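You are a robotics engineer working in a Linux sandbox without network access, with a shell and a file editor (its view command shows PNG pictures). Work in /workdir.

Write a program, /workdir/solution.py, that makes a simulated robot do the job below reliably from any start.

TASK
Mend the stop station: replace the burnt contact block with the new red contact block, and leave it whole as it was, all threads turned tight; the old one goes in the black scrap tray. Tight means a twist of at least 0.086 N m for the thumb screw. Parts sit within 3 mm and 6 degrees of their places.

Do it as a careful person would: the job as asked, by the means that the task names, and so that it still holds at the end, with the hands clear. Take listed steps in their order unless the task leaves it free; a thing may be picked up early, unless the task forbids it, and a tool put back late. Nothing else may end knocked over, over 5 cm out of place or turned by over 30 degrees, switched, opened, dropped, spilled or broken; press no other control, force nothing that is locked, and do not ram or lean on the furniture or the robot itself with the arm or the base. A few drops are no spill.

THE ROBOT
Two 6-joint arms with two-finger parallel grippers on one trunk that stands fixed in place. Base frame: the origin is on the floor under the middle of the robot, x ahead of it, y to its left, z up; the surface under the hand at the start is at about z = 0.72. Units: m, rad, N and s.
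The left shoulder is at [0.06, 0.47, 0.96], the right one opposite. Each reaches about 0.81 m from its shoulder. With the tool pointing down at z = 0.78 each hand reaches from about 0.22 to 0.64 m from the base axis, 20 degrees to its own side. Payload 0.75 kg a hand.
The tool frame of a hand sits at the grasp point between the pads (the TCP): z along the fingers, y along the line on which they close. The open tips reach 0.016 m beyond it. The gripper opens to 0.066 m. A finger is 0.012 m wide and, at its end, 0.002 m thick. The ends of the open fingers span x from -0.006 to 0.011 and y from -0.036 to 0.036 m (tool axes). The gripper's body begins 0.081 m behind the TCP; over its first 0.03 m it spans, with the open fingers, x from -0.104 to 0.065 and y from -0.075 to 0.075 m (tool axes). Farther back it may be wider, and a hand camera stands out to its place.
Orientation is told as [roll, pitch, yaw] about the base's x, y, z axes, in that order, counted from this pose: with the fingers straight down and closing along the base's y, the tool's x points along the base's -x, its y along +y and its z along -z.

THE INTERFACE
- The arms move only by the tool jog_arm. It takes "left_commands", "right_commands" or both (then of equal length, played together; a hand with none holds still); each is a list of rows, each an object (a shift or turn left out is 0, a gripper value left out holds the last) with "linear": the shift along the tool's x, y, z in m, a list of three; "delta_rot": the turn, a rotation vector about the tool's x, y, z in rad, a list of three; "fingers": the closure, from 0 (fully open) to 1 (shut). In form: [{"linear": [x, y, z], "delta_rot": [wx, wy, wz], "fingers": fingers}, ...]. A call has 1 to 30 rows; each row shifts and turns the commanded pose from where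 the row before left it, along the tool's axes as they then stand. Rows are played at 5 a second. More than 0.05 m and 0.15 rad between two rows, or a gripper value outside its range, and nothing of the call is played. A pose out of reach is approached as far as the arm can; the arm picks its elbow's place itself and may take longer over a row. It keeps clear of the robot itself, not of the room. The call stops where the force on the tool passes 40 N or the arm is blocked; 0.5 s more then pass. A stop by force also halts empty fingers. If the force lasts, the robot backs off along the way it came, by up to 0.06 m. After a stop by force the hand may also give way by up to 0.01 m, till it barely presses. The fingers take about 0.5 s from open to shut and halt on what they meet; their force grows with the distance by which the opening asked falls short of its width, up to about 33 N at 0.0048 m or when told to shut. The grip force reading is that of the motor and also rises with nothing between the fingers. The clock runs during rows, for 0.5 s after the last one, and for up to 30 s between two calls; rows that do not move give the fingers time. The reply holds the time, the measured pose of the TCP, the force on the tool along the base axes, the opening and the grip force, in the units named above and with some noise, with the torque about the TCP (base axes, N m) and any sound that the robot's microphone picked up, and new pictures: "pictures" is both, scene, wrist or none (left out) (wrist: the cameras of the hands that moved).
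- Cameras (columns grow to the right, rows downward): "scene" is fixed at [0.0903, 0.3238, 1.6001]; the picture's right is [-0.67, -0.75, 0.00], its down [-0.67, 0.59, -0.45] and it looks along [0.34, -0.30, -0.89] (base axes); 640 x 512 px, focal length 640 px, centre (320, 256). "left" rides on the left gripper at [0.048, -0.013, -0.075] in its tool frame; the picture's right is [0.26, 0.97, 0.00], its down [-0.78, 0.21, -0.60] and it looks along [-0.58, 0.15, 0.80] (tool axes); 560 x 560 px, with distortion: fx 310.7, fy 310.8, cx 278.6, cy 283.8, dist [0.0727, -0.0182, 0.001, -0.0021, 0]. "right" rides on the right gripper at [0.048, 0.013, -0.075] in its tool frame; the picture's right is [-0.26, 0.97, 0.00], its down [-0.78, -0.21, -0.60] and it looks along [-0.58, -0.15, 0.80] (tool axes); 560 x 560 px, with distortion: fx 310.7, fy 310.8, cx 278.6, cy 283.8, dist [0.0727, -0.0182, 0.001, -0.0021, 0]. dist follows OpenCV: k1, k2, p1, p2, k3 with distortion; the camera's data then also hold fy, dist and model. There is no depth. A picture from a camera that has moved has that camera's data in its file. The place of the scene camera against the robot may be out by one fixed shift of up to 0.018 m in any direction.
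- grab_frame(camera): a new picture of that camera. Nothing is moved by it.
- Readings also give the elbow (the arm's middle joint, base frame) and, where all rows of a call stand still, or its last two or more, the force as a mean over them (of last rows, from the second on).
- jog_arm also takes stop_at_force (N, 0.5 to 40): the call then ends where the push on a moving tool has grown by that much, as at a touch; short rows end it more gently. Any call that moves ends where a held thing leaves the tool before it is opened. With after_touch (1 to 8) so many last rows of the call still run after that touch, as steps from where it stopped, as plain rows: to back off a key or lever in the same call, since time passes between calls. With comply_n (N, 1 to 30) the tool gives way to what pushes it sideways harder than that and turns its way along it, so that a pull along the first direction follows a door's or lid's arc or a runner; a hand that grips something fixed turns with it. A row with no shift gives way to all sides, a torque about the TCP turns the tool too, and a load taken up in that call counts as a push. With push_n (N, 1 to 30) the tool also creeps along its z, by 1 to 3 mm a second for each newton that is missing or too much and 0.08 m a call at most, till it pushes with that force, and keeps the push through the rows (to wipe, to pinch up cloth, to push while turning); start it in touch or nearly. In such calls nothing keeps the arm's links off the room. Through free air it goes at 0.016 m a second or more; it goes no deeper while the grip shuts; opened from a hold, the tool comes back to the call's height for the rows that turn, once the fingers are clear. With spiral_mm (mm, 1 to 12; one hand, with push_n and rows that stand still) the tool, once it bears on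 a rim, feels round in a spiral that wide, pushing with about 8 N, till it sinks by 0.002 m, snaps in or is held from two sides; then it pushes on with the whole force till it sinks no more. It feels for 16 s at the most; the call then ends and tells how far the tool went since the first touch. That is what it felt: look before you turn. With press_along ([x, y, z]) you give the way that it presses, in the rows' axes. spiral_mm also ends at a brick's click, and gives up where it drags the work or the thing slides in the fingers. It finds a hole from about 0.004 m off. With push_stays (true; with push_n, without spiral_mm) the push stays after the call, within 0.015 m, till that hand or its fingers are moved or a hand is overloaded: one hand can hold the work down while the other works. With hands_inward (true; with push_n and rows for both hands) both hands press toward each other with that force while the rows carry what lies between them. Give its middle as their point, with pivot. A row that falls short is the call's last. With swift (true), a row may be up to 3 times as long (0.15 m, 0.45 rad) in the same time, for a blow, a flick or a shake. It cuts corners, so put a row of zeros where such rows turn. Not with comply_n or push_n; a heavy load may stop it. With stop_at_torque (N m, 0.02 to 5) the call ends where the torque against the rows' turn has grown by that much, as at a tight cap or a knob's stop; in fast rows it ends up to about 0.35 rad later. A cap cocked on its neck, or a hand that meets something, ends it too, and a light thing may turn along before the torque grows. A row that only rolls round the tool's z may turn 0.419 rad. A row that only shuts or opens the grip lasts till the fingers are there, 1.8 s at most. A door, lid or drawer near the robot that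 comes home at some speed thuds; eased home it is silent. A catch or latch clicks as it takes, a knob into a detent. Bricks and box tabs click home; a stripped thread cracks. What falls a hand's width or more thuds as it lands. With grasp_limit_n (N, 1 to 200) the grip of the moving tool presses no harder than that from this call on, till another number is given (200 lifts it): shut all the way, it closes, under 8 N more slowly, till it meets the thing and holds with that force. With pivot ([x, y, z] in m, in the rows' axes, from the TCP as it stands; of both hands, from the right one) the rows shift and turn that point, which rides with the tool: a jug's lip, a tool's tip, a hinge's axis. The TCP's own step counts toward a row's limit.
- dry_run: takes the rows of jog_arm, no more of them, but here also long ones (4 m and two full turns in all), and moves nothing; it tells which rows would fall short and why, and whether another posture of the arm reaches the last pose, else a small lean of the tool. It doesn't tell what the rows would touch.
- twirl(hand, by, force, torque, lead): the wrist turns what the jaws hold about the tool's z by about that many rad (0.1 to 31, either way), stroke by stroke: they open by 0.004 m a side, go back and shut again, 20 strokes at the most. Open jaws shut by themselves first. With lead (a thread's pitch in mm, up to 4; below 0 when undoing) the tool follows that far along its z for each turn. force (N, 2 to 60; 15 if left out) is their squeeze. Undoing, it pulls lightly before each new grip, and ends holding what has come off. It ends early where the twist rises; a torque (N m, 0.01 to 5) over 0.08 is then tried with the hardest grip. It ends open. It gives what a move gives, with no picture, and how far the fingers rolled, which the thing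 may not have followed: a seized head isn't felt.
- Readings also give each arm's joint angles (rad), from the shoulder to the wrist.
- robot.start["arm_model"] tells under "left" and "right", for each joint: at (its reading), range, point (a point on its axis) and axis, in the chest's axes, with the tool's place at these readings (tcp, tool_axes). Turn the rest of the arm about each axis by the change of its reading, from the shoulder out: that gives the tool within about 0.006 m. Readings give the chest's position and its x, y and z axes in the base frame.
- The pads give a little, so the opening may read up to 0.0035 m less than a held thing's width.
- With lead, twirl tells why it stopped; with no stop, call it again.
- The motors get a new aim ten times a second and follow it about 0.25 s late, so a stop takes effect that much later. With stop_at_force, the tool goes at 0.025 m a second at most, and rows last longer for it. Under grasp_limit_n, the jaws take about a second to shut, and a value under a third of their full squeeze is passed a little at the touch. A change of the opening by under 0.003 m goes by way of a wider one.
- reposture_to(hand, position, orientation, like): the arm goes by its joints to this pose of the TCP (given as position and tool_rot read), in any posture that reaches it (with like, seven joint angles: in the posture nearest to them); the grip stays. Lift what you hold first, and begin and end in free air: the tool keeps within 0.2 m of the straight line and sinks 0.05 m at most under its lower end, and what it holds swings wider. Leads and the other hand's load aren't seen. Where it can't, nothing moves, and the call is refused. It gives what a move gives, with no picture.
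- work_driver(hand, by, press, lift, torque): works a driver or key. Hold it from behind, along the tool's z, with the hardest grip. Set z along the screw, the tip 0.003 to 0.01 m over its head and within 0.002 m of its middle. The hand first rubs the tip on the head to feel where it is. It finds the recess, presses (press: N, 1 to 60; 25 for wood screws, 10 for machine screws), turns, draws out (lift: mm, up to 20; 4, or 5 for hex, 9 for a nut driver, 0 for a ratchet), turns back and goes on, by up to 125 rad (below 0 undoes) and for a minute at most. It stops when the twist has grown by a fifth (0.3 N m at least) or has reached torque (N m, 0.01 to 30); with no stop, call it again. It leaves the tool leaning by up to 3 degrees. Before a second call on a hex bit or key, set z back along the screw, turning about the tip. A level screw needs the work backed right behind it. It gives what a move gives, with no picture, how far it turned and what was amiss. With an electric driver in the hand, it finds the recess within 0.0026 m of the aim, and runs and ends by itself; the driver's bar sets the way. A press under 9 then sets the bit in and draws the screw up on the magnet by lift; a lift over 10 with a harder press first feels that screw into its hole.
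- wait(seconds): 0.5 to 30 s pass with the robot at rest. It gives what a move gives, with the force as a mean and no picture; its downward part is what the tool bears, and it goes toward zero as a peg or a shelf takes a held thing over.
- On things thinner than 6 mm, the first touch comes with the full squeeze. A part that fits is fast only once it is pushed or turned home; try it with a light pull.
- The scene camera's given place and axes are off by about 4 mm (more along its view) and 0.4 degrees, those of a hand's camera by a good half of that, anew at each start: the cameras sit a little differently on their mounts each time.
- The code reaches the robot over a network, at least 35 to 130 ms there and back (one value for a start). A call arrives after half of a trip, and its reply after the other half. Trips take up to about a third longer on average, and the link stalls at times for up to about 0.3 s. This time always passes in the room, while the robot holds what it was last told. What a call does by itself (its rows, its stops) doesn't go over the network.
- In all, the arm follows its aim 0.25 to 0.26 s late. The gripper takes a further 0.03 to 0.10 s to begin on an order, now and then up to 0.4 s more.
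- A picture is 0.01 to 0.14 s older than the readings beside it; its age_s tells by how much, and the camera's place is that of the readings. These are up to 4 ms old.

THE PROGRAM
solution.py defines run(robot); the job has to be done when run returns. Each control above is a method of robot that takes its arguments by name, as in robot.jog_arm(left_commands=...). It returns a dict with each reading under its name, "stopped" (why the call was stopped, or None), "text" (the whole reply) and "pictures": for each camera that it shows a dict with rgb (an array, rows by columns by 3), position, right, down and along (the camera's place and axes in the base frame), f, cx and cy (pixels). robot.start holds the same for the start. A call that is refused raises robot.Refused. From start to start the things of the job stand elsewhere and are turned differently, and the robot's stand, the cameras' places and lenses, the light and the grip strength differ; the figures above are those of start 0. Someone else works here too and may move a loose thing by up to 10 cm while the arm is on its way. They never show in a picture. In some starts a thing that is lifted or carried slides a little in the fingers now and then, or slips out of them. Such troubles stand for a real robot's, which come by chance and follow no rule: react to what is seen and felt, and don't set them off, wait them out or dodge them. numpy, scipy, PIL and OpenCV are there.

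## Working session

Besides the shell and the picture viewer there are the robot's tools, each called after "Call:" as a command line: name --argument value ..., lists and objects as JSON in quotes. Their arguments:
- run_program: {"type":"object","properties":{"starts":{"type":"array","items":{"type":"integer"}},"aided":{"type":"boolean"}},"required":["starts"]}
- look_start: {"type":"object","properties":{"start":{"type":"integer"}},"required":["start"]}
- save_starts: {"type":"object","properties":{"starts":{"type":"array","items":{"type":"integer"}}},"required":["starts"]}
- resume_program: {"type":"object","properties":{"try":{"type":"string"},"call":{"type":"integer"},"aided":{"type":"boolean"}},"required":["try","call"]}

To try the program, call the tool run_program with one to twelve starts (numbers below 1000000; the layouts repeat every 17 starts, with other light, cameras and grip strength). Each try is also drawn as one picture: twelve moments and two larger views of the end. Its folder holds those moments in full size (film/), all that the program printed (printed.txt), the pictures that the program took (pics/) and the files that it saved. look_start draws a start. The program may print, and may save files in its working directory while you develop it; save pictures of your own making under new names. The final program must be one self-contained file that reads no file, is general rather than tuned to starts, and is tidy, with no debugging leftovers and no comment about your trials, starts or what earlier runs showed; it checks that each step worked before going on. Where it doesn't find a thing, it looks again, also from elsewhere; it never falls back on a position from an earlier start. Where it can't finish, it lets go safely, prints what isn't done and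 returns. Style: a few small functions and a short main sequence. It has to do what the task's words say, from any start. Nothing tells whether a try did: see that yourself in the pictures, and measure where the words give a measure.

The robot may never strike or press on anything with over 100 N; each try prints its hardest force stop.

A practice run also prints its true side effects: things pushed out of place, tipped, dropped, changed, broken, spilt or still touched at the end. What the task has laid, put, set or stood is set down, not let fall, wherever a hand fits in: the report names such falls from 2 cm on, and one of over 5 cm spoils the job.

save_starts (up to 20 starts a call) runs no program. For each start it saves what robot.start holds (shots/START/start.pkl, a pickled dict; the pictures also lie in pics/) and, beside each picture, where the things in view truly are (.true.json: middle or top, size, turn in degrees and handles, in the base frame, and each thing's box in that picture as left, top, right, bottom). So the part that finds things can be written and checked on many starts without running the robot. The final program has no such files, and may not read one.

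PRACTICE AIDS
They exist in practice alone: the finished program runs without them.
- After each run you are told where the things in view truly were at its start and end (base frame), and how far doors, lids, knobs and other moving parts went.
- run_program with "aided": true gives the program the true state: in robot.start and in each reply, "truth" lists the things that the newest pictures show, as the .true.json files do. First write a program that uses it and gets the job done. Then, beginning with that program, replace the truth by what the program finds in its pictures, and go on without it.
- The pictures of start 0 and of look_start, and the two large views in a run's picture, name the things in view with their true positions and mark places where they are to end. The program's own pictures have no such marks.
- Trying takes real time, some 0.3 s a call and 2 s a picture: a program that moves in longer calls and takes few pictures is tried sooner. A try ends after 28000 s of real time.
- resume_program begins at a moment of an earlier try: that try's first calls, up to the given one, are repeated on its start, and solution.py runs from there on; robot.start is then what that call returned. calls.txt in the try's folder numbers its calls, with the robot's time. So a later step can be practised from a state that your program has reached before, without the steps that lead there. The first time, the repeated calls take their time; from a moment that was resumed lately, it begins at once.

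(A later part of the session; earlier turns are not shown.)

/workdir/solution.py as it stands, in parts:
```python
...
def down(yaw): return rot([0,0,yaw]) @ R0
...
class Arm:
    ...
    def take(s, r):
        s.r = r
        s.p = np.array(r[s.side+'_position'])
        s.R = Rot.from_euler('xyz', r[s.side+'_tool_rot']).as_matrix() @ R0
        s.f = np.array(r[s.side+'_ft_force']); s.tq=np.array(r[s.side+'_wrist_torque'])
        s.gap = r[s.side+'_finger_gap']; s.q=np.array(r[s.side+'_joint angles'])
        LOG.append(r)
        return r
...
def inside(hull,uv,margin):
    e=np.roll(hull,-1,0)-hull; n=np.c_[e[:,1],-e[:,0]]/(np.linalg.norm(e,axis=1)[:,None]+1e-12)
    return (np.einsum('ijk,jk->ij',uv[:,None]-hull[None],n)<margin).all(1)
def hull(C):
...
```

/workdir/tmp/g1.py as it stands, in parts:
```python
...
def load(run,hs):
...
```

Call:
run_program --starts '[8,1]' --aided true

```text
start 8: the program ran to its end; ended at 65 s after 57 calls; force stops 0; side effects: none; picture: runs/005_start8/film.png
truly, at the start (base frame, m): stop station base middle [0.465, 0.118, 0.741], turned -109.0 degrees; stop station lid middle [0.462, 0.109, 0.764], turned -109.0 degrees; red contact block middle [0.346, -0.083, 0.735], turned 132.0 degrees; red button head middle [0.479, 0.157, 0.789], turned -109.0 degrees; green button head middle [0.462, 0.109, 0.784], turned -109.0 degrees; blue button head middle [0.446, 0.062, 0.784], turned -109.0 degrees; thumb screw middle [0.469, 0.208, 0.762], turned -109.0 degrees; thumb screw middle [0.518, 0.191, 0.762], turned -109.0 degrees; thumb screw middle [0.406, 0.028, 0.762], turned -109.0 degrees; thumb screw middle [0.455, 0.011, 0.762], turned -109.0 degrees; black scrap tray top [0.464,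 -0.085, 0.724], turned -74.0 degrees; black scrap tray middle [0.464, -0.085, 0.732], turned -74.0 degrees; screw stand middle [0.47, 0.295, 0.744], turned -90.0 degrees; flash button middle [0.642, 0.01, 0.772], slid to -0.0 (shut 0.0, open 0.004); tester lid clamp middle [0.721, -0.118, 0.817], turned to 90.0 degrees (shut 0.0, open 90.0); test button middle [0.642, 0.06, 0.772], slid to -0.0 (shut 0.0, open 0.004)
truly, at the end (base frame, m): stop station base middle [0.465, 0.118, 0.741], turned -109.0 degrees; stop station lid middle [0.462, 0.109, 0.764], turned -109.0 degrees; red contact block middle [0.346, -0.083, 0.735], turned 132.0 degrees; red button head middle [0.479, 0.157, 0.789], turned -109.0 degrees; green button head middle [0.462, 0.109, 0.784], turned -109.0 degrees; blue button head middle [0.446, 0.062, 0.784], turned -109.0 degrees; thumb screw middle [0.469, 0.208, 0.762], turned -109.0 degrees; thumb screw middle [0.518, 0.191, 0.762], turned -109.0 degrees; thumb screw middle [0.406, 0.028, 0.762], turned -109.0 degrees; thumb screw middle [0.455, 0.011, 0.762], turned -109.0 degrees; black scrap tray top [0.464, -0.085, 0.724], turned -74.0 degrees; black scrap tray middle [0.464, -0.085, 0.732], turned -74.0 degrees; test button middle [0.642, 0.06, 0.772], slid to -0.0 (shut 0.0, open 0.004); flash button middle [0.642, 0.01, 0.772], slid to -0.0 (shut 0.0, open 0.004); screw stand middle [0.47, 0.295, 0.744], turned -90.0 degrees; circuit board middle [0.63, 0.23, 0.729], turned -86.0 degrees
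truly, parts that move: flash button slides from 0 (shut) to 4 (open) mm: -0 at the start, -0 to -0 on the way, -0 at the end; tester lid clamp turns from 0 (shut) to 90 (open) degrees: 90 at the start, 90 to 90 on the way, 90 at the end; test button slides from 0 (shut) to 4 (open) mm: -0 at the start, -0 to -0 on the way, -0 at the end
  22.4 23.3 57.5 62.2 55.9] [ 6.   7.6  6.7  2.5 -2.2  4.1]
-0.030 [-27.9 -11.1 -30.7 -56.1 -55.6 -56.6] [ -2.1 -18.9   0.7  -3.9  -4.4  -3.4]
 0.030 [23.7 19.9 18.9 55.6 59.9 56.2] [ 6.3 10.1 11.1  4.4  0.1  3.8]
wait   [22.6 20.2 22.5 60.4 59.1 54.3] [ 7.4  9.8  7.5 -0.4  0.9  5.7]
wait   [22.9 21.2 22.5 60.2 60.9 54.6] [ 7.1  8.8  7.5 -0.2 -0.9  5.4]
wait   [22.9 21.4 22.7 61.7 62.  53.7] [ 7.1  8.6  7.3 -1.7 -2.   6.3]
 0.030 [29.5 24.6 20.5 50.6 56.7 56.1] [0.5 5.4 9.5 9.4 3.3 3.9]
 0.025 [28.2 25.3 24.6 47.9 55.2 52.8] [-3.2 -0.3  0.4  2.1 -5.2 -2.8]
 0.020 [23.4 25.9  6.3 38.5 56.1 42.3] [ -3.4  -5.9  13.7   1.5 -16.1  -2.3]
 0.015 [17.2 23.7  3.9 30.7 44.  35.5] [ -2.2  -8.7  11.1  -0.7 -14.   -5.5]
 0.010 [14.3 25.2  1.2 16.4 28.7 23.6] [ -4.3 -15.2   8.8   3.6  -8.7  -3.6]
 0.005 [ 9.  25.9 -5.7  8.1 17.4 10.7] [ -4.  -20.9  10.7   1.9  -7.4  -0.7]
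 0.000 [  1.3  26.  -11.3   0.2  10.1   4.2] [ -1.3 -26.   11.3  -0.2 -10.1  -4.2]
-0.005 [ -3.7  25.3 -20.9 -13.    3.   -9.1] [ -1.3 -30.3  15.9   3.  -13.   -0.9]
-0.010 [ -4.5  25.3 -40.9 -21.5   3.6 -19.1] [ -5.5 -35.3  30.9   1.5 -23.6  -0.9]
-0.015 [-11.7  24.  -39.8 -26.8 -13.  -25.5] [ -3.3 -39.   24.8  -3.2 -17.   -4.5]
-0.020 [-14.8  20.4 -41.6 -38.5 -20.1 -36.4] [ -5.2 -40.4  21.6  -1.5 -19.9  -3.6]
-0.030 [-27.9  11.7 -52.  -58.6 -37.9 -56.8] [ -2.1 -41.7  22.   -1.4 -22.1  -3.2]
-0.020 [-21.2   3.  -44.2 -49.  -34.5 -42.5] [  1.2 -23.   24.2   9.   -5.5   2.5]
-0.015 [-18.5   4.3 -46.4 -39.7 -15.9 -28.8] [  3.5 -19.3  31.4   9.7 -14.1  -1.2]
-0.010 [-11.2   4.7 -46.3 -28.2  -8.3 -22.8] [  1.2 -14.7  36.3   8.2 -11.7   2.8]
-0.005 [-10.1   3.2 -30.1 -15.7  -2.4 -13.6] [ 5.1 -8.2 25.1  5.7 -7.6  3.6]
 0.000 [ -2.3   7.3 -21.  -10.6   7.6   0.9] [ 2.3 -7.3 21.  10.6 -7.6 -0.9]
 0.005 [  2.4   9.  -15.    4.4  14.8   3.9] [ 2.6 -4.  20.   5.6 -4.8  6.1]
 0.010 [ 8.7 10.4 -3.3 11.2 17.3 18.2] [ 1.3 -0.4 13.3  8.8  2.7  1.8]
 0.015 [10.3 17.9 -4.4 21.3 32.4 28.4] [ 4.7 -2.9 19.4  8.7 -2.4  1.6]
 0.020 [15.6 24.   3.9 32.9 44.2 35.6] [ 4.4 -4.  16.1  7.1 -4.2  4.4]
 0.030 [27.9 33.  12.6 53.1 59.5 54.1] [ 2.1 -3.  17.4  6.9  0.5  5.9]
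-0.030 [-29.5  18.8 -62.4 -56.3 -38.5 -59.9] [ -0.5 -48.8  32.4  -3.7 -21.5  -0.1]
 0.030 [30.8 22.7 26.2 53.3 56.6 61.7] [-0.8  7.3  3.8  6.7  3.4 -1.7]
wait   [31.3 23.6 30.2 53.4 56.7 61.8] [-1.3  6.4 -0.2  6.6  3.3 -1.8]
wait   [30.8 25.1 28.5 54.6 58.7 63.2] [-0.8  4.9  1.5  5.4  1.3 -3.2]
wait   [30.5 24.2 31.3 54.6 56.9 62.7] [-0.5  5.8 -1.3  5.4  3.1 -2.7]

start 1: the program ran to its end; ended at 60 s after 57 calls; force stops 0; side effects: none; picture: runs/005_start1/film.png
truly, at the start (base frame, m): stop station base middle [0.351, 0.075, 0.741], turned -73.0 degrees; stop station lid middle [0.353, 0.066, 0.764], turned -73.0 degrees; red contact block middle [0.461, 0.065, 0.735], turned -133.0 degrees; red button head middle [0.339, 0.114, 0.789], turned -73.0 degrees; green button head middle [0.353, 0.066, 0.784], turned -73.0 degrees; blue button head middle [0.368, 0.018, 0.784], turned -73.0 degrees; thumb screw middle [0.301, 0.15, 0.762], turned -73.0 degrees; thumb screw middle [0.351, 0.165, 0.762], turned -73.0 degrees; thumb screw middle [0.355, -0.032, 0.762], turned -73.0 degrees; thumb screw middle [0.405, -0.018, 0.762], turned -73.0 degrees; black scrap tray top [0.41, -0.149, 0.724], turned -157.0 degrees; black scrap tray middle [0.41, -0.149, 0.732], turned -157.0 degrees; screw stand middle [0.42, 0.245, 0.744], turned -90.0 degrees; flash button middle [0.592, -0.04, 0.772], slid to -0.0 (shut 0.0, open 0.004); tester lid clamp middle [0.671, -0.168, 0.817], turned to 90.0 degrees (shut 0.0, open 90.0); test button middle [0.592, 0.01, 0.772], slid to -0.0 (shut 0.0, open 0.004)
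truly, at the end (base frame, m): stop station base middle [0.351, 0.075, 0.741], turned -73.0 degrees; stop station lid middle [0.353, 0.066, 0.764], turned -73.0 degrees; red contact block middle [0.461, 0.065, 0.735], turned -133.0 degrees; red button head middle [0.339, 0.114, 0.789], turned -73.0 degrees; green button head middle [0.353, 0.066, 0.784], turned -73.0 degrees; blue button head middle [0.368, 0.018, 0.784], turned -73.0 degrees; thumb screw middle [0.301, 0.15, 0.762], turned -73.0 degrees; thumb screw middle [0.351, 0.165, 0.762], turned -73.0 degrees; thumb screw middle [0.355, -0.032, 0.762], turned -73.0 degrees; thumb screw middle [0.405, -0.018, 0.762], turned -73.0 degrees; black scrap tray top [0.41, -0.149, 0.724], turned -157.0 degrees; test button middle [0.592, 0.01, 0.772], slid to -0.0 (shut 0.0, open 0.004); black scrap tray middle [0.41, -0.149, 0.732], turned -157.0 degrees; screw stand middle [0.42, 0.245, 0.744], turned -90.0 degrees; flash button middle [0.592, -0.04, 0.772], slid to -0.0 (shut 0.0, open 0.004); circuit board middle [0.58, 0.18, 0.729], turned -86.0 degrees
truly, parts that move: flash button slides from 0 (shut) to 4 (open) mm: -0 at the start, -0 to -0 on the way, -0 at the end; tester lid clamp turns from 0 (shut) to 90 (open) degrees: 90 at the start, 90 to 90 on the way, 90 at the end; test button slides from 0 (shut) to 4 (open) mm: -0 at the start, -0 to -0 on the way, -0 at the end
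-1.2]
-0.030 [-28.9 -12.4 -27.4 -54.5 -51.1 -62.4] [ -1.1 -17.6  -2.6  -5.5  -8.9   2.4]
 0.030 [31.5 20.5 21.8 53.2 58.3 58.9] [-1.5  9.5  8.2  6.8  1.7  1.1]
wait   [32.4 22.6 22.8 55.7 60.1 61.2] [-2.4  7.4  7.2  4.3 -0.1 -1.2]
wait   [32.1 23.3 23.6 56.4 60.8 60.5] [-2.1  6.7  6.4  3.6 -0.8 -0.5]
wait   [31.7 22.2 26.5 56.4 59.  60. ] [-1.7  7.8  3.5  3.6  1.  -0. ]
 0.030 [30.2 31.3 14.6 51.9 65.8 54.3] [-0.2 -1.3 15.4  8.1 -5.8  5.7]
 0.025 [26.8 33.6 12.5 51.1 61.4 53.1] [ -1.8  -8.6  12.5  -1.1 -11.4  -3.1]
 0.020 [23.  32.3 14.6 37.7 45.7 42.3] [ -3.  -12.3   5.4   2.3  -5.7  -2.3]
 0.015 [18.2 32.5  1.7 25.6 50.3 32.5] [ -3.2 -17.5  13.3   4.4 -20.3  -2.5]
 0.010 [12.5 32.8 -0.6 17.7 32.7 27.3] [ -2.5 -22.8  10.6   2.3 -12.7  -7.3]
 0.005 [  5.2  30.5 -15.7  11.2  30.2  14.5] [ -0.2 -25.5  20.7  -1.2 -20.2  -4.5]
 0.000 [ -0.   30.  -16.4   1.1  14.8  -0.3] [  0.  -30.   16.4  -1.1 -14.8   0.3]
-0.005 [ -2.7  31.6 -24.4 -12.   12.9  -8.3] [ -2.3 -36.6  19.4   2.  -22.9  -1.7]
-0.010 [-10.2  23.9 -22.5 -16.8  -6.6 -22. ] [  0.2 -33.9  12.5  -3.2 -13.4   2. ]
-0.015 [-13.2  17.1 -18.8 -27.6 -20.2 -32.6] [ -1.8 -32.1   3.8  -2.4  -9.8   2.6]
-0.020 [-15.4  16.3 -29.6 -44.8 -24.  -32.7] [ -4.6 -36.3   9.6   4.8 -16.   -7.3]
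-0.030 [-28.5   3.  -37.4 -62.6 -46.9 -60.3] [ -1.5 -33.    7.4   2.6 -13.1   0.3]
-0.020 [-21.    3.5 -40.9 -47.6 -30.8 -46.1] [  1.  -23.5  20.9   7.6  -9.2   6.1]
-0.015 [-18.9   3.6 -37.3 -32.5 -18.5 -38.7] [  3.9 -18.6  22.3   2.5 -11.5   8.7]
-0.010 [ -9.9   4.4 -25.7 -27.4 -15.9 -22.9] [ -0.1 -14.4  15.7   7.4  -4.1   2.9]
-0.005 [ -7.5   4.6 -20.8 -16.7  -7.4 -14.6] [ 2.5 -9.6 15.8  6.7 -2.6  4.6]
 0.000 [ -1.7   3.9 -16.8  -8.1  10.   -2.8] [  1.7  -3.9  16.8   8.1 -10.    2.8]
 0.005 [  3.8   6.7 -14.7   2.5  19.   10.5] [ 1.2 -1.7 19.7  7.5 -9.  -0.5]
 0.010 [ 9.4 11.2 -7.6 12.  26.4 21.9] [ 0.6 -1.2 17.6  8.  -6.4 -1.9]
 0.015 [12.7 16.6 -1.1 25.6 34.3 21.3] [ 2.3 -1.6 16.1  4.4 -4.3  8.7]
 0.020 [17.4 25.7  1.1 36.6 52.  35. ] [  2.6  -5.7  18.9   3.4 -12.    5. ]
 0.030 [30.  32.5  8.4 53.8 63.8 61.4] [-0.  -2.5 21.6  6.2 -3.8 -1.4]
-0.030 [-28.7   8.4 -42.3 -59.9 -43.  -57. ] [ -1.3 -38.4  12.3  -0.1 -17.   -3. ]
 0.030 [32.2 35.6  0.1 50.7 74.5 58.9] [ -2.2  -5.6  29.9   9.3 -14.5   1.1]
wait   [31.8 39.4 -1.1 53.3 78.7 59.9] [ -1.8  -9.4  31.1   6.7 -18.7   0.1]
wait   [32.5 40.1 -1.  51.4 78.9 60.8] [ -2.5 -10.1  31.    8.6 -18.9  -0.8]
wait   [32.  40.3  0.4 53.  78.5 60. ] [ -2.  -10.3  29.6   7.  -18.5   0. ]
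```

```bash
cd /workdir; paste <(head -27 runs/005_start8/printed.txt | cut -c1-100 | sed 's/\[[^]]*\] //') <(head -27 runs/005_start1/printed.txt | sed 's/\[[^]]*\] //')
```

```text
 0.030 [ 2.6 11.3  0.4  4.5  9.2 -0.4]	 0.030 [ 2.5 10.   6.1  2.9  2.3  4.2]
 0.025 [-4.   5.4 -6.3 -4.8  0.1 -5.2]	 0.025 [ 0.1  0.9  3.9 -3.5 -7.4  1.9]
 0.020 [-8.   0.2 -6.1 -2.7 -4.7 -8.1]	 0.020 [-3.6 -3.  -2.3 -3.7 -0.5 -5.3]
 0.015 [-2.8 -4.1 -6.1 -4.8 -5.7 -2.6]	 0.015 [-0.3 -7.6 -4.2 -4.9 -4.1 -3.1]
 0.010 [-5.  -8.8 -6.5 -4.6 -0.1 -4.8]	 0.010 [ -3.6 -11.5  -8.2  -0.1  -2.6  -2.7]
 0.005 [ -1.4 -11.   -9.3  -3.    0.5  -0.9]	 0.005 [ -2.8 -14.2  -5.2  -1.5  -6.6  -7. ]
 0.000 [-3.1 -9.8 -9.2 -3.9 -5.  -4.8]	 0.000 [ -3.1 -13.4  -5.6  -0.1  -7.4  -4.9]
-0.005 [ -1.1 -14.7  -0.4  -6.6  -9.4   1.1]	-0.005 [ -3.5 -10.3  -5.4  -0.4  -5.4  -4.8]
-0.010 [  0.1 -13.2  -1.6  -6.4  -2.5   3.7]	-0.010 [ -2.8 -12.2  -7.   -2.7  -7.9  -8.4]
-0.015 [ -0.3 -13.6  -5.1  -9.8  -1.8   1.7]	-0.015 [ -4.6 -12.8  -8.4  -2.3  -6.1  -4. ]
-0.020 [ -4.6 -13.2  -4.5  -4.2  -5.1  -5.2]	-0.020 [ -2.9 -13.   -6.7   1.5  -6.3  -3.8]
-0.030 [ -2.4 -13.2  -9.4 -10.2   0.9  -1.2]	-0.030 [ -1.1 -13.7  -7.   -8.1  -6.9  -1.1]
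-0.020 [-0.3 -3.8  4.   4.1  5.9  0.2]	-0.020 [ 1.  -3.3  3.3  3.2 -5.5 -0.1]
-0.015 [ 2.7  1.9  1.3 -4.   4.5  2.1]	-0.015 [ 2.1  1.8  7.9  1.1 -0.3  5.8]
-0.010 [4.3 5.8 5.1 2.4 4.6 1.6]	-0.010 [1.  6.4 6.6 1.9 0.2 2.6]
-0.005 [3.9 6.8 4.  2.6 7.4 4.3]	-0.005 [ 3.3 10.1  4.6 -0.4  5.2  7.4]
 0.000 [1.1 8.2 4.3 3.8 5.1 4.1]	 0.000 [ 1.9  8.7  8.   4.  -0.5  4.8]
 0.005 [ 1.7  7.8  3.3  2.6  7.4 -0.3]	 0.005 [-0.   8.3  6.6  3.   0.9 -5.2]
 0.010 [4.5 9.1 3.4 4.1 7.4 4.2]	 0.010 [ 2.9  8.5  5.8  3.5 -2.9 -1.1]
 0.015 [ 4.2 10.   1.   1.6 11.6  6.9]	 0.015 [3.4 9.2 7.7 1.2 2.2 4.2]
 0.020 [ 1.8 11.8  3.2  4.3  4.1  3.7]	 0.020 [ 3.5  6.7  9.7  2.4 -1.1  6.4]
 0.030 [ 6.   7.6  6.7  2.5 -2.2  4.1]	 0.030 [ 0.7  8.2  9.2  5.9  0.  -1.2]
-0.030 [ -2.1 -18.9   0.7  -3.9  -4.4  -3.4]	-0.030 [ -1.1 -17.6  -2.6  -5.5  -8.9   2.4]
 0.030 [ 6.3 10.1 11.1  4.4  0.1  3.8]	 0.030 [-1.5  9.5  8.2  6.8  1.7  1.1]
wait   [ 7.4  9.8  7.5 -0.4  0.9  5.7]	wait   [-2.4  7.4  7.2  4.3 -0.1 -1.2]
wait   [ 7.1  8.8  7.5 -0.2 -0.9  5.4]	wait   [-2.1  6.7  6.4  3.6 -0.8 -0.5]
wait   [ 7.1  8.6  7.3 -1.7 -2.   6.3]	wait   [-1.7  7.8  3.5  3.6  1.  -0. ]
```

```bash
cd /workdir; cat > dev/a_geom.py <<'E'
import cv2
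import numpy as np
from scipy.ndimage import gaussian_filter1d, map_coordinates
from scipy.spatial.transform import Rotation

MM, DEG = 1e-3, np.pi / 180
TABLE = 0.72
DOWN = np.diag([-1.0, 1.0, -1.0])


class Trouble(Exception):
    """A step that could not be done."""


# ---------------------------------------------------------------- geometry

def rot(v):
    return Rotation.from_rotvec(v).as_matrix()


def rotvec(R):
    return Rotation.from_matrix(R).as_rotvec()


def pose(R=np.eye(3), p=(0, 0, 0)):
    T = np.eye(4)
    T[:3, :3], T[:3, 3] = R, p
    return T


def inv(T):
    return pose(T[:3, :3].T, -T[:3, :3].T @ T[:3, 3])


def apply(T, points):
    return np.asarray(points) @ T[:3, :3].T + T[:3, 3]


def nudged(T, x):
    """T shifted by x[:3] and turned about its own origin by x[3:], both in the outer axes."""
    return pose(rot(x[3:]) @ T[:3, :3], T[:3, 3] + x[:3])


def difference(A, B):
    """The nudge that takes B to A."""
    return np.r_[A[:3, 3] - B[:3, 3], rotvec(A[:3, :3] @ B[:3, :3].T)]


def raised(T, dz):
    return pose(T[:3, :3], T[:3, 3] + [0, 0, dz])


def on_table(x, y, yaw):
    return pose(rot([0, 0, yaw]), [x, y, TABLE])


def yaw_of(T):
    return np.arctan2(-T[0, 1], T[1, 1])


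def wrap(angle, period=2 * np.pi):
    return (angle + period / 2) % period - period / 2


def upright(p, yaw):
    """The tool at p, fingers straight down."""
    return pose(rot([0, 0, yaw]) @ DOWN, p)


def lathe(x, y, profile, n=32):
    """Points of an upright round body; all in mm, the profile as (radius, height) pairs."""
    a = np.arange(n) * 2 * np.pi / n
    return MM * np.vstack([np.c_[x + r * np.cos(a), y + r * np.sin(a), np.full(n, z)] for r, z in profile])


def box(half_x, half_y, z0, z1, x=0, y=0):
    """Corners of a box; all in mm."""
    return MM * np.array([[x + a * half_x, y + b * half_y, z] for a in (-1, 1) for b in (-1, 1) for z in (z0, z1)])

E
cat > dev/b_vis.py <<'E'

# ---------------------------------------------------------------- shapes of the things
# A shape is a list of convex parts (colour, points); a part without a colour only hides others.

SCREWS = [(x, y) for x in (-95, 95) for y in (-26, 26)]
BUTTON = [(12.2, 66.3), (12.2, 73.65), (11.3, 75.2)]
MUSHROOM = [(13.2, 66.6), (18.7, 73.7), (18.7, 81.4), (17.7, 82.4), (10.2, 86.2)]
LID = ([('yellow', box(104.9, 35.9, 23.65, 57)), ('red', lathe(-50, 0, MUSHROOM)),
        ('green', lathe(0, 0, BUTTON)), ('blue', lathe(50, 0, BUTTON))]
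       + [(None, lathe(x, y, [(8, 57), (8, 73)], 12)) for x, y in SCREWS])


def finger_edges(gap):
    """Short pieces of the fingertips' outline, in the tool frame."""
    pieces, t = [], np.linspace(0.15, 0.9, 8)[:, None]
    for s in (-1, 1):
        front, back, outer = np.array([[7.9, 0, 16.4], [-1.55, -0.2 * s, 16], [7.63, 2.5 * s, 16.4]])
        for a, b in ((front, back), (back, back + [-8.5, 2.2 * s, -25]), (outer + [5.2, 10.3 * s, -25], outer)):
            pieces.append(np.stack([a + t * (b - a), a + (t + 0.01 * s) * (b - a)], 1) * MM + [0, s * gap / 2, 0])
    return np.concatenate(pieces)


def finger_bodies(gap):
    """Convex bodies that cover the fingers, in the tool frame."""
    blade = [[9, -0.5, 17], [-3, -0.5, 17], [9, 3, 17], [-26, 3, -55], [22, 30, -50], [26, 4, -45], [-15, 30, -55]]
    root = [[24, 3, -25], [24, 32, -30], [-30, 3, -60], [-30, 40, -60], [30, 3, -62], [30, 40, -62]]
    return [(np.array(b) * MM + [0, gap / 2, 0]) * [1, s, 1] for s in (-1, 1) for b in (blade, root)]


# ---------------------------------------------------------------- seeing

COLOURS = {
    'dark': lambda r, g, b: 110 - np.maximum(np.maximum(r, g), b),
    'yellow': lambda r, g, b: np.minimum(r - b, 1.5 * (g - b)),
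    'red': lambda r, g, b: r - 1.4 * g,
    'green': lambda r, g, b: np.minimum(g - r, 1.5 * (g - b)),
    'blue': lambda r, g, b: b - r,
}


class View:
    """A picture with its camera, which sits at `mount` on a `carrier` (a hand, or the camera itself)."""

    def __init__(self, picture):
        self.rgb = picture['rgb'].astype(np.float32)
        axes = np.column_stack([picture['right'], picture['down'], picture['along']])
        self.carrier, self.mount = pose(Rotation.from_matrix(axes).as_matrix(), picture['position']), np.eye(4)
        self.focal = np.array([picture['f'], picture.get('fy', picture['f'])])
        self.centre = np.array([picture['cx'], picture['cy']])
        self.dist = np.array(picture.get('dist', np.zeros(5)), float)
        self.fingers, self.layers = [], {}

    @property
    def camera(self):
        return self.carrier @ self.mount

    def layer(self, colour):
        if colour not in self.layers:
            self.layers[colour] = np.maximum(COLOURS[colour](*np.moveaxis(self.rgb, 2, 0)), 0)
        return self.layers[colour]

    def pixels(self, points):
        """Where points in the camera's frame show."""
        x, y = points[..., 0] / points[..., 2], points[..., 1] / points[..., 2]
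        k1, k2, p1, p2, k3 = self.dist
        r = np.minimum(x * x + y * y, 3)
        g = 1 + r * (k1 + r * (k2 + r * k3))
        bent = [x * g + 2 * p1 * x * y + p2 * (r + 2 * x * x), y * g + 2 * p2 * x * y + p1 * (r + 2 * y * y)]
        return np.stack(bent, -1) * self.focal + self.centre

    def project(self, points):
        return self.pixels(apply(inv(self.camera), points))

    def at_height(self, pixels, z):
        """The points at height z that show at these pixels."""
        K = np.array([[self.focal[0], 0, self.centre[0]], [0, self.focal[1], self.centre[1]], [0, 0, 1]])
        flat = cv2.undistortPoints(np.array(pixels, float).reshape(-1, 1, 2), K, self.dist)[:, 0]
        rays, eye = np.c_[flat, np.ones(len(flat))] @ self.camera[:3, :3].T, self.camera[:3, 3]
        return eye + rays * ((z - eye[2]) / rays[:, 2:])

    def edges(self, colour, pixels, normals, reach):
        """The steps out of this colour near the pixels, along the normals, and which are clear."""
        t = np.arange(-reach - 3, reach + 3.01, 0.5)
        line = pixels[:, None] + t[:, None] * normals[:, None]
        side = (normals[:, ::-1] * [1, -1])[:, None]
        profile = sum(map_coordinates(self.layer(colour), (line + k * side).T[::-1], order=1, mode='nearest').T
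                      for k in (-1, 0, 1)) / 3
        fall = -2 * gaussian_filter1d(profile, 1.6, axis=1, order=1, mode='nearest')
        i, k = np.arange(len(pixels)), 6 + (fall * np.exp(-0.5 * (t / reach) ** 2))[:, 6:-6].argmax(1)
        for _ in range(2):
            k = k - 1 + np.argmax([fall[i, k - 1], fall[i, k], fall[i, k + 1]], 0)
        a, b, c = fall[i, k - 1], fall[i, k], fall[i, k + 1]
        offset = t[k] + 0.25 * np.clip((a - c) / np.minimum(a - 2 * b + c, -1e-6), -2, 2)
        return pixels + offset[:, None] * normals, b > 6


def hull(points):
    """Indices and flat coordinates of the outline of points in a camera's frame."""
    flat = points[:, :2] / np.maximum(points[:, 2:], 0.004)
    order = cv2.convexHull(flat.astype(np.float32), returnPoints=False)[:, 0]
    return order, flat[order]


def within(polygon, points, margin):
    side = np.roll(polygon, -1, 0) - polygon
    out = side[:, ::-1] * [1, -1] / (np.linalg.norm(side, axis=1)[:, None] + 1e-12)
    return (np.einsum('ijk,jk->ij', points[:, None] - polygon, out) < margin).all(1)


def normals_of(view, pieces):
    pixels = view.pixels(pieces)
    along = pixels[:, 1] - pixels[:, 0]
    return pixels[:, 0], along[:, ::-1] * [1, -1] / np.linalg.norm(along, axis=1)[:, None]


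def outline(view, shape, to_camera):
    """For each coloured part, the points of its outline that show: (colour, points, pixels, normals)."""
    seen = [apply(to_camera, points) for _, points in shape]
    hulls, far = [hull(p) for p in seen], [np.linalg.norm(p.mean(0)) for p in seen]
    fingers = [hull(apply(inv(view.mount), body))[1] for body in view.fingers]
    for k, (colour, points) in enumerate(shape):
        if colour is None:
            continue
        order, flat = hulls[k]
        count = np.clip(np.linalg.norm(np.roll(flat, -1, 0) - flat, axis=1) * view.focal[0] / 4, 1, 90).astype(int)
        a, b = points[np.repeat(order, count)], points[np.repeat(np.roll(order, -1), count)]
        t = np.concatenate([(np.arange(n) + 0.5) / n for n in count])[:, None]
        pieces = np.stack([a + t * (b - a), a + (t + 0.01) * (b - a)], 1)
        local = apply(to_camera, pieces)
        pixels, normals = normals_of(view, local)
        flat = local[:, 0, :2] / local[:, 0, 2:]
        shows = (local[:, 0, 2] > 0.02) & (pixels > 6).all(1) & (pixels < np.array(view.rgb.shape[1::-1]) - 7).all(1)
        for cover in fingers + [hulls[j][1] for j in range(1, len(shape)) if k == 0 or far[j] < far[k]]:
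            shows &= ~within(cover, flat, 3 / view.focal[0])
        if shows.any():
            yield colour, pieces[shows, 0], pixels[shows], normals[shows]


def robust_step(misses, x, spread, scale):
    """One Gauss-Newton step on pixel misses that ignores outliers; x is held to 0 by `spread`."""
    r, free = misses(x), np.flatnonzero(spread)
    J = np.array([(misses(x + 1e-6 * np.eye(len(x))[i]) - r) / 1e-6 for i in free]).T
    weight, prior = 0.25 / (scale ** 2 + r ** 2), 1 / spread[free] ** 2
    x = x.copy()
    x[free] -= np.linalg.solve(J.T @ (J * weight[:, None]) + np.diag(prior), J.T @ (weight * r) + prior * x[free])
    return x


def fit(view, shape, place, thing_spread, carrier_spread, reach=16):
    """Fits a shape's outline to the picture by moving the thing and the camera's carrier within their spreads.

    Returns the thing's pose, the carrier's nudge, and the share of the outline that matches.
    """
    x, spread, share = np.zeros(12), np.r_[thing_spread, carrier_spread], 0

    def to_camera(x):
        return inv(nudged(view.carrier, x[6:]) @ view.mount) @ nudged(place, x[:6])

    while reach > 1.9:
        found = [(points, normals, *view.edges(colour, pixels, normals, round(reach)))
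                 for colour, points, pixels, normals in outline(view, shape, to_camera(x))]
        if sum(part[3].sum() for part in found) < 12:
            return place, np.zeros(6), 0
        points, normals, targets, clear = map(np.concatenate, zip(*found))

        def misses(x):
            return ((view.pixels(apply(to_camera(x), points)) - targets) * normals).sum(1)[clear]

        for _ in range(3):
            x = robust_step(misses, x, spread, max(0.5, reach / 4))
        share, reach = (abs(misses(x)) < 1).sum() / len(points), reach * 0.75
    return nudged(place, x[:6]), x[6:], share


def true_mount(view, gap):
    """The camera's place on the hand, from where the fingertips show, and the share of them that matches."""
    pieces, x = finger_edges(gap), np.zeros(3)
    for reach in (14, 12, 9, 6, 4, 3):
        pixels, normals = normals_of(view, apply(inv(view.mount), pieces - x))
        targets, clear = view.edges('dark', pixels, -normals, reach)

        def misses(x):
            return ((view.pixels(apply(inv(view.mount), pieces[:, 0] - x)) - targets) * normals).sum(1)[clear]

        for _ in range(3):
            x = robust_step(misses, x, np.full(3, 4 * MM), reach / 6)
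    return pose(p=x) @ view.mount, (abs(misses(x)) < 0.7).sum() / len(pieces)

E
cat > dev/c_arm.py <<'E'

# ---------------------------------------------------------------- moving

JOINTS = [0, 1, 3, 4, 5, 6]
STICK = np.array([2.5, 10, 6, 3, 3.5, 3]) * 1e-3     # by how much a joint's aim must lead before it moves
OPEN = 0.066


class Hand:
    """One arm. Its poses are true ones: the readings plus the error that its camera has shown."""

    def __init__(self, robot, side):
        self.robot, self.side = robot, side
        model, chest = robot.start['arm_model'][side], np.array(robot.start['chest position'])
        self.zero, self.limits = np.array(model['at'])[JOINTS], np.array(model['range'])[JOINTS]
        self.points, self.axes = np.array(model['point'])[JOINTS] + chest, np.array(model['axis'])[JOINTS]
        self.axes /= np.linalg.norm(self.axes, axis=1)[:, None]
        self.home = pose(Rotation.from_matrix(np.array(model['tool_axes']).T).as_matrix(), model['tcp'] + chest)
        self.shoulder = self.points[1]
        self.error, self.lead = np.zeros(6), np.zeros(6)
        self.doubt = np.r_[0, 0, 4 * MM, 3 * DEG, 3 * DEG, 4 * DEG]
        self.note(robot.start)
        self.mount = inv(self.read) @ View(robot.start['pictures'][side]).camera

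    def note(self, reply):
        """Takes in the readings of a reply."""
        self.reply = reply
        turn = Rotation.from_euler('xyz', reply[self.side + '_tool_rot']).as_matrix()
        self.read = pose(turn @ DOWN, reply[self.side + '_position'])
        self.joints = self.solve(self.read, np.array(reply[self.side + '_joint angles'])[JOINTS])
        self.gap, self.force = reply[self.side + '_finger_gap'], np.array(reply[self.side + '_ft_force'])
        return reply

    @property
    def pose(self):
        return nudged(self.read, self.error)

    def forward(self, joints):
        """The read pose at these joint angles, and its Jacobian."""
        T, axes, points = np.eye(4), [], []
        for R, axis, point in zip(rot(self.axes * (joints - self.zero)[:, None]), self.axes, self.points):
            axes.append(T[:3, :3] @ axis)
            points.append(apply(T, point))
            T = T @ pose(R, point - R @ point)
        T = T @ self.home
        return T, np.vstack([np.cross(axes, T[:3, 3] - points).T, np.transpose(axes)])

    def solve(self, read, joints):
        for _ in range(40):
            T, J = self.forward(joints)
            miss = difference(read, T)
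            if abs(miss).max() < 1e-6:
                break
            step = np.linalg.solve(J.T @ J + 1e-5 * np.eye(6), J.T @ miss)
            joints = joints + step / max(1, abs(step).max() / 0.4)
        return joints

    def joints_for(self, target):
        """Joint angles for a true pose; None where it is out of reach."""
        read = nudged(target, -self.error)
        out = read[:3, 3] - self.shoulder
        swing = np.arctan2(out[1], out[0]) * self.axes[0, 2]
        roll = wrap(swing - yaw_of(read) * self.axes[0, 2]) * np.sign(self.axes[0, 2] * self.axes[5, 2]) * -1
        joints = self.solve(read, np.array([swing, 0.5, 1.4, 0, 1.2, roll]))
        margin = np.array([0.05, 0.025, 0.33, 0.05, 0.05, 0.05])
        fits = (joints > self.limits[:, 0] + margin).all() and (joints < self.limits[:, 1] - margin).all()
        return joints if fits and abs(difference(read, self.forward(joints)[0])).max() < 1e-4 else None

    def jog(self, rows, **options):
        return self.note(self.robot.jog_arm(**{self.side + '_commands': rows}, **options))

    def play(self, path, **options):
        """Plays a list of aims, the first of which is the present one."""
        steps = [inv(a) @ b for a, b in zip(path, path[1:])]
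        rows = [{'linear': T[:3, 3].tolist(), 'delta_rot': rotvec(T[:3, :3]).tolist()} for T in steps]
        while len(rows) > 30:
            self.jog(rows[:30])
            rows = rows[30:]
        return self.jog(rows, **options)

    def move(self, target, step=0.03, **options):
        """Goes straight to a true pose, leading each joint by as much as its friction holds it back."""
        goal = self.joints_for(target)
        if goal is None:
            raise Trouble(f'the {self.side} hand cannot reach {target[:3, 3].round(3)}')
        aim = goal + STICK * np.clip((goal - self.joints) / 1.5e-3, -1, 1)
        first, last = self.forward(self.joints + self.lead)[0], self.forward(aim)[0]
        turn = (aim[0] - self.joints[0]) * self.axes[0, 2] + (aim[5] - self.joints[5]) * self.axes[5, 2]
        turn += wrap(yaw_of(last) - yaw_of(first) - turn)
        rest = difference(last, nudged(first, np.r_[0, 0, 0, 0, 0, turn]))
        n = int(max(np.linalg.norm(rest[:3]) / step, (abs(turn) + np.linalg.norm(rest[3:])) / 0.13)) + 1
        self.play([nudged(nudged(first, np.r_[0, 0, 0, 0, 0, turn * t]), rest * t) for t in np.linspace(0, 1, n + 1)], **options)
        self.lead = np.clip(aim - self.joints, -STICK, STICK)
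        if self.reply['stopped'] and 'stop_at_force' not in options:
            raise Trouble(f'the {self.side} hand was stopped: {self.reply["stopped"]}')

    def settle(self, target, slack=0.7 * MM, tries=6, step=0.03):
        """Moves to a true pose and corrects until the readings agree with it."""
        for _ in range(tries):
            self.move(target, step)
            miss = difference(target, self.pose)
            if np.linalg.norm(miss[:3]) < slack and np.linalg.norm(miss[3:]) < slack / 0.07:
                break

    def fingers(self, gap, **options):
        self.jog([{'fingers': float(np.clip(1 - gap / OPEN, 0, 1))}], **options)

    def view(self):
        """A new picture from the hand."""
        reply = self.note(self.robot.grab_frame(camera=self.side))
        view = View(reply['pictures'][self.side])
        view.carrier, view.mount, view.fingers = self.pose, self.mount, finger_bodies(self.gap)
        return view

E
cat > dev/dbg.py <<'E'

import pickle
np.set_printoptions(precision=4, suppress=True, linewidth=220)
LOG=[]
_note=Hand.note
def _n(self,reply):
    r=_note(self,reply)
    LOG.append(dict(side=self.side,error=self.error.copy(),mount=getattr(self,'mount',None),reply=reply))
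    return r
Hand.note=_n
def dump(): pickle.dump(LOG,open('log.pkl','wb'))
def things(r,name): return [t for t in r['truth'] if t['name']==name]
def true_place(r,name):
    t=things(r,name)[0]; c=t.get('centre',t.get('top')); return on_table(c[0],c[1],t['yaw']*DEG)
def extra(r): return [l for l in r['text'].split('\n') if not l.startswith(('left_','right_','chest','t:')) and 'joints allow' not in l]
def show(h,tag,ref=None):
    d=h.pose if ref is None else inv(ref)@h.pose
    print(tag,'t',h.reply['t'],'p',np.round(d[:3,3]*1e3,1),'tilt',np.round(np.degrees(d[:2,2]),1),'yaw %.1f'%np.degrees(yaw_of(d)),'F',h.force,'Tz',h.reply[h.side+'_wrist_torque'][2],'gap %.1f'%(h.gap*1e3),h.reply['stopped'] or '',extra(h.reply) or '')
def truth(r,names=('station','contact','thumb')):
    for t in r.get('truth',[]):
        if any(n in t['name'] for n in names): print('     ',t['name'],t.get('centre'),t.get('yaw'),'tilt',t.get('tilt'))
def look(h,shape,place,sxy=5*MM,syaw=1*DEG,reach=16):
    v=h.view(); T,x,share=fit(v,shape,place,np.r_[sxy,sxy,0,0,0,syaw],h.doubt,reach)
    if share>.5:
        h.error=difference(nudged(h.pose,x),h.read); h.doubt=np.r_[0,0,1*MM,.5*DEG,.5*DEG,.5*DEG]
    print('   look share %.2f'%share,'moved',np.round((T[:2,3]-place[:2,3])*1e3,1),'%.2f'%np.degrees(yaw_of(T)-yaw_of(place)),'err',np.round(h.error[2]*1e3,1),np.round(np.degrees(h.error[3:]),2))
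    return T if share>.5 else place
def calib(h):
    v=View(h.robot.start['pictures'][h.side]); v.mount=h.mount; m,s=true_mount(v,OPEN); print('mount',h.side,np.round((m[:3,3]-h.mount[:3,3])*1e3,1),s); h.mount=m
E
cat > dev/e4.py <<'E'
def run(robot):
  try:
    L=Hand(robot,'left'); R=Hand(robot,'right'); calib(L); calib(R)
    S=true_place(robot.start,'stop station lid'); yaw=yaw_of(S)+np.pi/2
    R.move(upright([0.3,-0.2,1.0],0))
    L.move(upright(S[:3,3]+[0,0,.17],yaw)); S=look(L,LID,S,reach=40); S=look(L,LID,S)
    at=lambda x,y,z,a=0: upright(apply(S,np.array([x,y,z])*MM),yaw+a)
    L.settle(at(0,0,130)); show(L,'mid',S); S=look(L,LID,S)
    for a in (1.5,-1.5,0): L.settle(at(0,0,130,a)); show(L,'mid',S); S=look(L,LID,S)
    x,y=-95,-26
    L.settle(at(x,y,105)); show(L,'over',S); S=look(L,LID,S)
    L.fingers(0.030)
    L.settle(at(x,y,92)); show(L,'over',S); S=look(L,LID,S)
    L.settle(at(x,y,78),step=.007); show(L,'down',S); S=look(L,LID,S)
    for k in range(4):
        r=L.note(robot.twirl(hand='left',by=-6.28,force=15,lead=-0.7)); show(L,'twirl',S)
        S=look(L,LID,S); truth(L.reply)
  finally: dump()
E
cat > mk.sh <<'E'
cat dev/a_geom.py dev/b_vis.py dev/c_arm.py dev/dbg.py "$@" > solution.py
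E
sh mk.sh dev/e4.py; cat > tmp/t.py <<'E'
exec(open('solution.py').read())
class Rb: start=pickle.load(open('shots/0/start.pkl','rb'))
for s in('left','right'):
    h=Hand(Rb,s); print(h.joints,h.joints_for(h.pose),h.axes[0],h.axes[5]); calib(h)
    for a in(-2,-1,0,1,2): print(h.joints_for(upright([.4,0,.8],a)))
E
python3 tmp/t.py
```

```text
[ 0.2966  0.26    1.4207 -0.0005  1.4764  0.2909] [ 0.2966  0.26    1.4207 -0.0005  1.4764  0.2909] [ 0.  0. -1.] [ 0.0149 -0.0057  0.9999]
mount left [-2.2 -1.8 -1. ] 0.7708333333333334
[ 0.9443  1.0238  0.7676 -0.0007  1.3506 -1.0562]
[ 0.9443  1.0242  0.7668  0.      1.3514 -0.0564]
[0.9442 1.0243 0.7665 0.0007 1.3511 0.9433]
[0.9441 1.0241 0.767  0.0008 1.3502 1.9432]
[0.9441 1.0237 0.7677 0.0002 1.3493 2.9434]
[1.0901 0.501  0.9176 0.0012 1.7418 1.0864] [1.0901 0.501  0.9176 0.0012 1.7418 1.0864] [0. 0. 1.] [-0.0089 -0.0157 -0.9998]
mount right [0.6 3.1 2.2] 0.9791666666666666
[0.9447 1.0255 0.7642 0.0001 1.3512 2.9438]
[0.9447 1.0256 0.764  0.0007 1.3518 1.9437]
[0.9447 1.0257 0.7638 0.0006 1.3527 0.9437]
[ 0.9447  1.0257  0.7637 -0.0001  1.3531 -0.0561]
[ 0.9448  1.0256  0.7639 -0.0008  1.3526 -1.0559]
```

Call:
run_program --starts '[0]' --aided true

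```text
start 0: the program crashed; ended at 5 s after 3 calls; force stops 0; side effects: none; picture: runs/006_start0/film.png
truly, at the start (base frame, m): stop station base middle [0.372, 0.187, 0.741], turned -113.0 degrees; stop station lid middle [0.368, 0.179, 0.764], turned -113.0 degrees; red contact block middle [0.361, -0.006, 0.735], turned -170.0 degrees; red button head middle [0.387, 0.225, 0.789], turned -113.0 degrees; green button head middle [0.368, 0.179, 0.784], turned -113.0 degrees; blue button head middle [0.349, 0.133, 0.784], turned -113.0 degrees; thumb screw middle [0.381, 0.277, 0.762], turned -113.0 degrees; thumb screw middle [0.429, 0.257, 0.762], turned -113.0 degrees; thumb screw middle [0.308, 0.101, 0.762], turned -113.0 degrees; thumb screw middle [0.356, 0.081, 0.762], turned -113.0 degrees; black scrap tray top [0.459, -0.04, 0.724], turned -104.0 degrees; screw stand middle [0.42, 0.345, 0.744], turned -90.0 degrees; circuit board middle [0.58, 0.28, 0.729], turned -86.0 degrees; small white cup middle [0.58, 0.5, 0.759], turned -90.0 degrees; battery pack middle [0.62, 0.4, 0.731], turned -80.0 degrees; hex key middle [0.655, 0.24, 0.722], turned -85.0 degrees
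truly, at the end (base frame, m): stop station base middle [0.372, 0.187, 0.741], turned -113.0 degrees; stop station lid middle [0.368, 0.179, 0.764], turned -113.0 degrees; red contact block middle [0.361, -0.006, 0.735], turned -170.0 degrees; red button head middle [0.387, 0.225, 0.789], turned -113.0 degrees; green button head middle [0.368, 0.179, 0.784], turned -113.0 degrees; blue button head middle [0.349, 0.133, 0.784], turned -113.0 degrees; thumb screw middle [0.381, 0.277, 0.762], turned -113.0 degrees; thumb screw middle [0.429, 0.257, 0.762], turned -113.0 degrees; thumb screw middle [0.308, 0.101, 0.762], turned -113.0 degrees; thumb screw middle [0.356, 0.081, 0.762], turned -113.0 degrees; black scrap tray top [0.459, -0.04, 0.724], turned -104.0 degrees; screw stand middle [0.42, 0.345, 0.744], turned -90.0 degrees; test button middle [0.592, 0.11, 0.772], slid to -0.0 (shut 0.0, open 0.004); flash button middle [0.592, 0.06, 0.772], slid to -0.0 (shut 0.0, open 0.004); circuit board middle [0.58, 0.28, 0.729], turned -86.0 degrees; black scrap tray middle [0.459, -0.04, 0.732], turned -104.0 degrees
truly, parts that move: test button slides from 0 (shut) to 4 (open) mm: -0 at the start, -0 to -0 on the way, -0 at the end; flash button slides from 0 (shut) to 4 (open) mm: -0 at the start, -0 to -0 on the way, -0 at the end
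mount left [-2.2 -1.8 -1. ] 0.7708333333333334
mount right [0.6 3.1 2.2] 0.9791666666666666
Traceback (most recent call last):
  File "solution.py", line 416, in run
    L.move(upright(S[:3,3]+[0,0,.17],yaw)); S=look(L,LID,S,reach=40); S=look(L,LID,S)
                                              ~~~~^^^^^^^^^^^^^^^^^^
  File "solution.py", line 404, in look
    v=h.view(); T,x,share=fit(v,shape,place,np.r_[sxy,sxy,0,0,0,syaw],h.doubt,reach)
  File "solution.py", line 377, in view
    reply = self.note(self.robot.grab_frame(camera=self.side))
  File "solution.py", line 388, in _n
    r=_note(self,reply)
  File "solution.py", line 295, in note
    turn = Rotation.from_euler('xyz', reply[self.side + '_tool_rot']).as_matrix()
                                      ~~~~~^^^^^^^^^^^^^^^^^^^^^^^^^
KeyError: 'left_tool_rot'
```

```bash
cd /workdir; python3 - <<'E'
s=open('dev/c_arm.py').read()
s=s.replace("""        reply = self.note(self.robot.grab_frame(camera=self.side))
        view = View(reply['pictures'][self.side])""","""        view = View(self.jog([{'linear': [0, 0, 0]}], pictures='wrist')['pictures'][self.side])""")
open('dev/c_arm.py','w').write(s)
E
sh mk.sh dev/e4.py
```

```text
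(no output)
```

Call:
run_program --starts '[0]' --aided true

```text
start 0: the program ran to its end; ended at 214 s after 56 calls; force stops 0; side effects: station lid is still touched; station screw is still touched; picture: runs/007_start0/film.png
truly, at the start (base frame, m): stop station base middle [0.372, 0.187, 0.741], turned -113.0 degrees; stop station lid middle [0.368, 0.179, 0.764], turned -113.0 degrees; red contact block middle [0.361, -0.006, 0.735], turned -170.0 degrees; red button head middle [0.387, 0.225, 0.789], turned -113.0 degrees; green button head middle [0.368, 0.179, 0.784], turned -113.0 degrees; blue button head middle [0.349, 0.133, 0.784], turned -113.0 degrees; thumb screw middle [0.381, 0.277, 0.762], turned -113.0 degrees; thumb screw middle [0.429, 0.257, 0.762], turned -113.0 degrees; thumb screw middle [0.308, 0.101, 0.762], turned -113.0 degrees; thumb screw middle [0.356, 0.081, 0.762], turned -113.0 degrees; black scrap tray top [0.459, -0.04, 0.724], turned -104.0 degrees; screw stand middle [0.42, 0.345, 0.744], turned -90.0 degrees; circuit board middle [0.58, 0.28, 0.729], turned -86.0 degrees; small white cup middle [0.58, 0.5, 0.759], turned -90.0 degrees; battery pack middle [0.62, 0.4, 0.731], turned -80.0 degrees; hex key middle [0.655, 0.24, 0.722], turned -85.0 degrees
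truly, at the end (base frame, m): stop station base middle [0.372, 0.186, 0.741], turned -114.0 degrees; stop station lid middle [0.369, 0.178, 0.764], turned -114.0 degrees; red contact block middle [0.361, -0.006, 0.735], turned -170.0 degrees; red button head middle [0.389, 0.224, 0.789], turned -113.0 degrees; green button head middle [0.369, 0.178, 0.784], turned -114.0 degrees; blue button head middle [0.349, 0.132, 0.784], turned -114.0 degrees; thumb screw middle [0.383, 0.275, 0.762], turned 90.0 degrees; thumb screw middle [0.431, 0.255, 0.762], turned -113.0 degrees; thumb screw middle [0.307, 0.101, 0.762], turned -113.0 degrees; thumb screw middle [0.355, 0.08, 0.762], turned -113.0 degrees; black scrap tray top [0.459, -0.04, 0.724], turned -104.0 degrees; screw stand middle [0.42, 0.345, 0.744], turned -90.0 degrees; circuit board middle [0.58, 0.28, 0.729], turned -86.0 degrees; test button middle [0.592, 0.11, 0.772], slid to -0.0 (shut 0.0, open 0.004); battery pack middle [0.62, 0.4, 0.731], turned -80.0 degrees; hex key middle [0.655, 0.24, 0.722], turned -85.0 degrees
truly, parts that move: test button slides from 0 (shut) to 4 (open) mm: -0 at the start, -0 to -0 on the way, -0 at the end; flash button slides from 0 (shut) to 4 (open) mm: -0 at the start, -0 to -0 on the way, -0 at the end
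 0.8] Tz 0.03 gap 66.1  ['fingers rolled: -3.002', 'strokes: 4']
   look share 0.99 moved [-0.   0.4] 0.07 err -0.1 [ 2.22 -0.46 -0.44]
      stop station base [0.372, 0.187, 0.741] -113.0 tilt 0
      stop station lid [0.368, 0.179, 0.764] -113.0 tilt 0
      red contact block [0.361, -0.006, 0.735] -170.0 tilt 0
      thumb screw [0.381, 0.276, 0.762] 58.0 tilt 0
      thumb screw [0.429, 0.256, 0.762] -113.0 tilt 0
      thumb screw [0.307, 0.101, 0.762] -113.0 tilt 0
      thumb screw [0.355, 0.081, 0.762] -113.0 tilt 0
twirl t 199.4 p [-94.5 -22.   73.3] tilt [ 1.2 -0.1] yaw -110.0 F [0.9 0.9 1.9] Tz -0.09 gap 66.1  ['fingers rolled: -0.768', 'strokes: 3']
   look share 1.00 moved [0.9 0.1] -0.55 err 0.1 [ 2.24 -0.02 -0.33]
      stop station base [0.373, 0.187, 0.741] -113.0 tilt 0
      stop station lid [0.369, 0.179, 0.764] -113.0 tilt 0
      red contact block [0.361, -0.006, 0.735] -170.0 tilt 0
      thumb screw [0.383, 0.276, 0.762] 100.0 tilt 0
      thumb screw [0.431, 0.256, 0.762] -113.0 tilt 0
      thumb screw [0.308, 0.102, 0.762] -113.0 tilt 0
      thumb screw [0.355, 0.081, 0.762] -113.0 tilt 0
twirl t 209.7 p [-96.5 -23.7  73.1] tilt [ 1.2 -0.5] yaw -107.6 F [0.4 1.5 4. ] Tz 0.17 gap 20.9 the jaws are shut, and hold nothing ['fingers rolled: 0.0', 'strokes: 0', 'stopped: the jaws are shut, and hold nothing']
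   look share 1.00 moved [-0.3 -1.1] -0.12 err 0.2 [ 2.27 -0.08 -0.29]
      stop station base [0.372, 0.186, 0.741] -113.0 tilt 0
      stop station lid [0.369, 0.178, 0.764] -113.0 tilt 0
      red contact block [0.361, -0.006, 0.735] -170.0 tilt 0
      thumb screw [0.383, 0.275, 0.762] 98.0 tilt 0
      thumb screw [0.43, 0.255, 0.762] -113.0 tilt 0
      thumb screw [0.307, 0.101, 0.762] -113.0 tilt 0
      thumb screw [0.355, 0.08, 0.762] -113.0 tilt 0
twirl t 212.8 p [-97.7 -25.   73.2] tilt [ 0.7 -0.7] yaw -106.9 F [-4.   3.8  4.5] Tz 0.2 gap 20.3 the jaws are shut, and hold nothing ['fingers rolled: 0.0', 'strokes: 0', 'stopped: the jaws are shut, and hold nothing']
   look share 1.00 moved [ 0.1 -0.2] 0.03 err 0.1 [ 2.3   0.02 -0.3 ]
      stop station base [0.372, 0.186, 0.741] -114.0 tilt 0
      stop station lid [0.369, 0.178, 0.764] -114.0 tilt 0
      red contact block [0.361, -0.006, 0.735] -170.0 tilt 0
      thumb screw [0.383, 0.275, 0.762] 90.0 tilt 0
      thumb screw [0.431, 0.255, 0.762] -113.0 tilt 0
      thumb screw [0.307, 0.101, 0.762] -113.0 tilt 0
      thumb screw [0.355, 0.08, 0.762] -113.0 tilt 0
```

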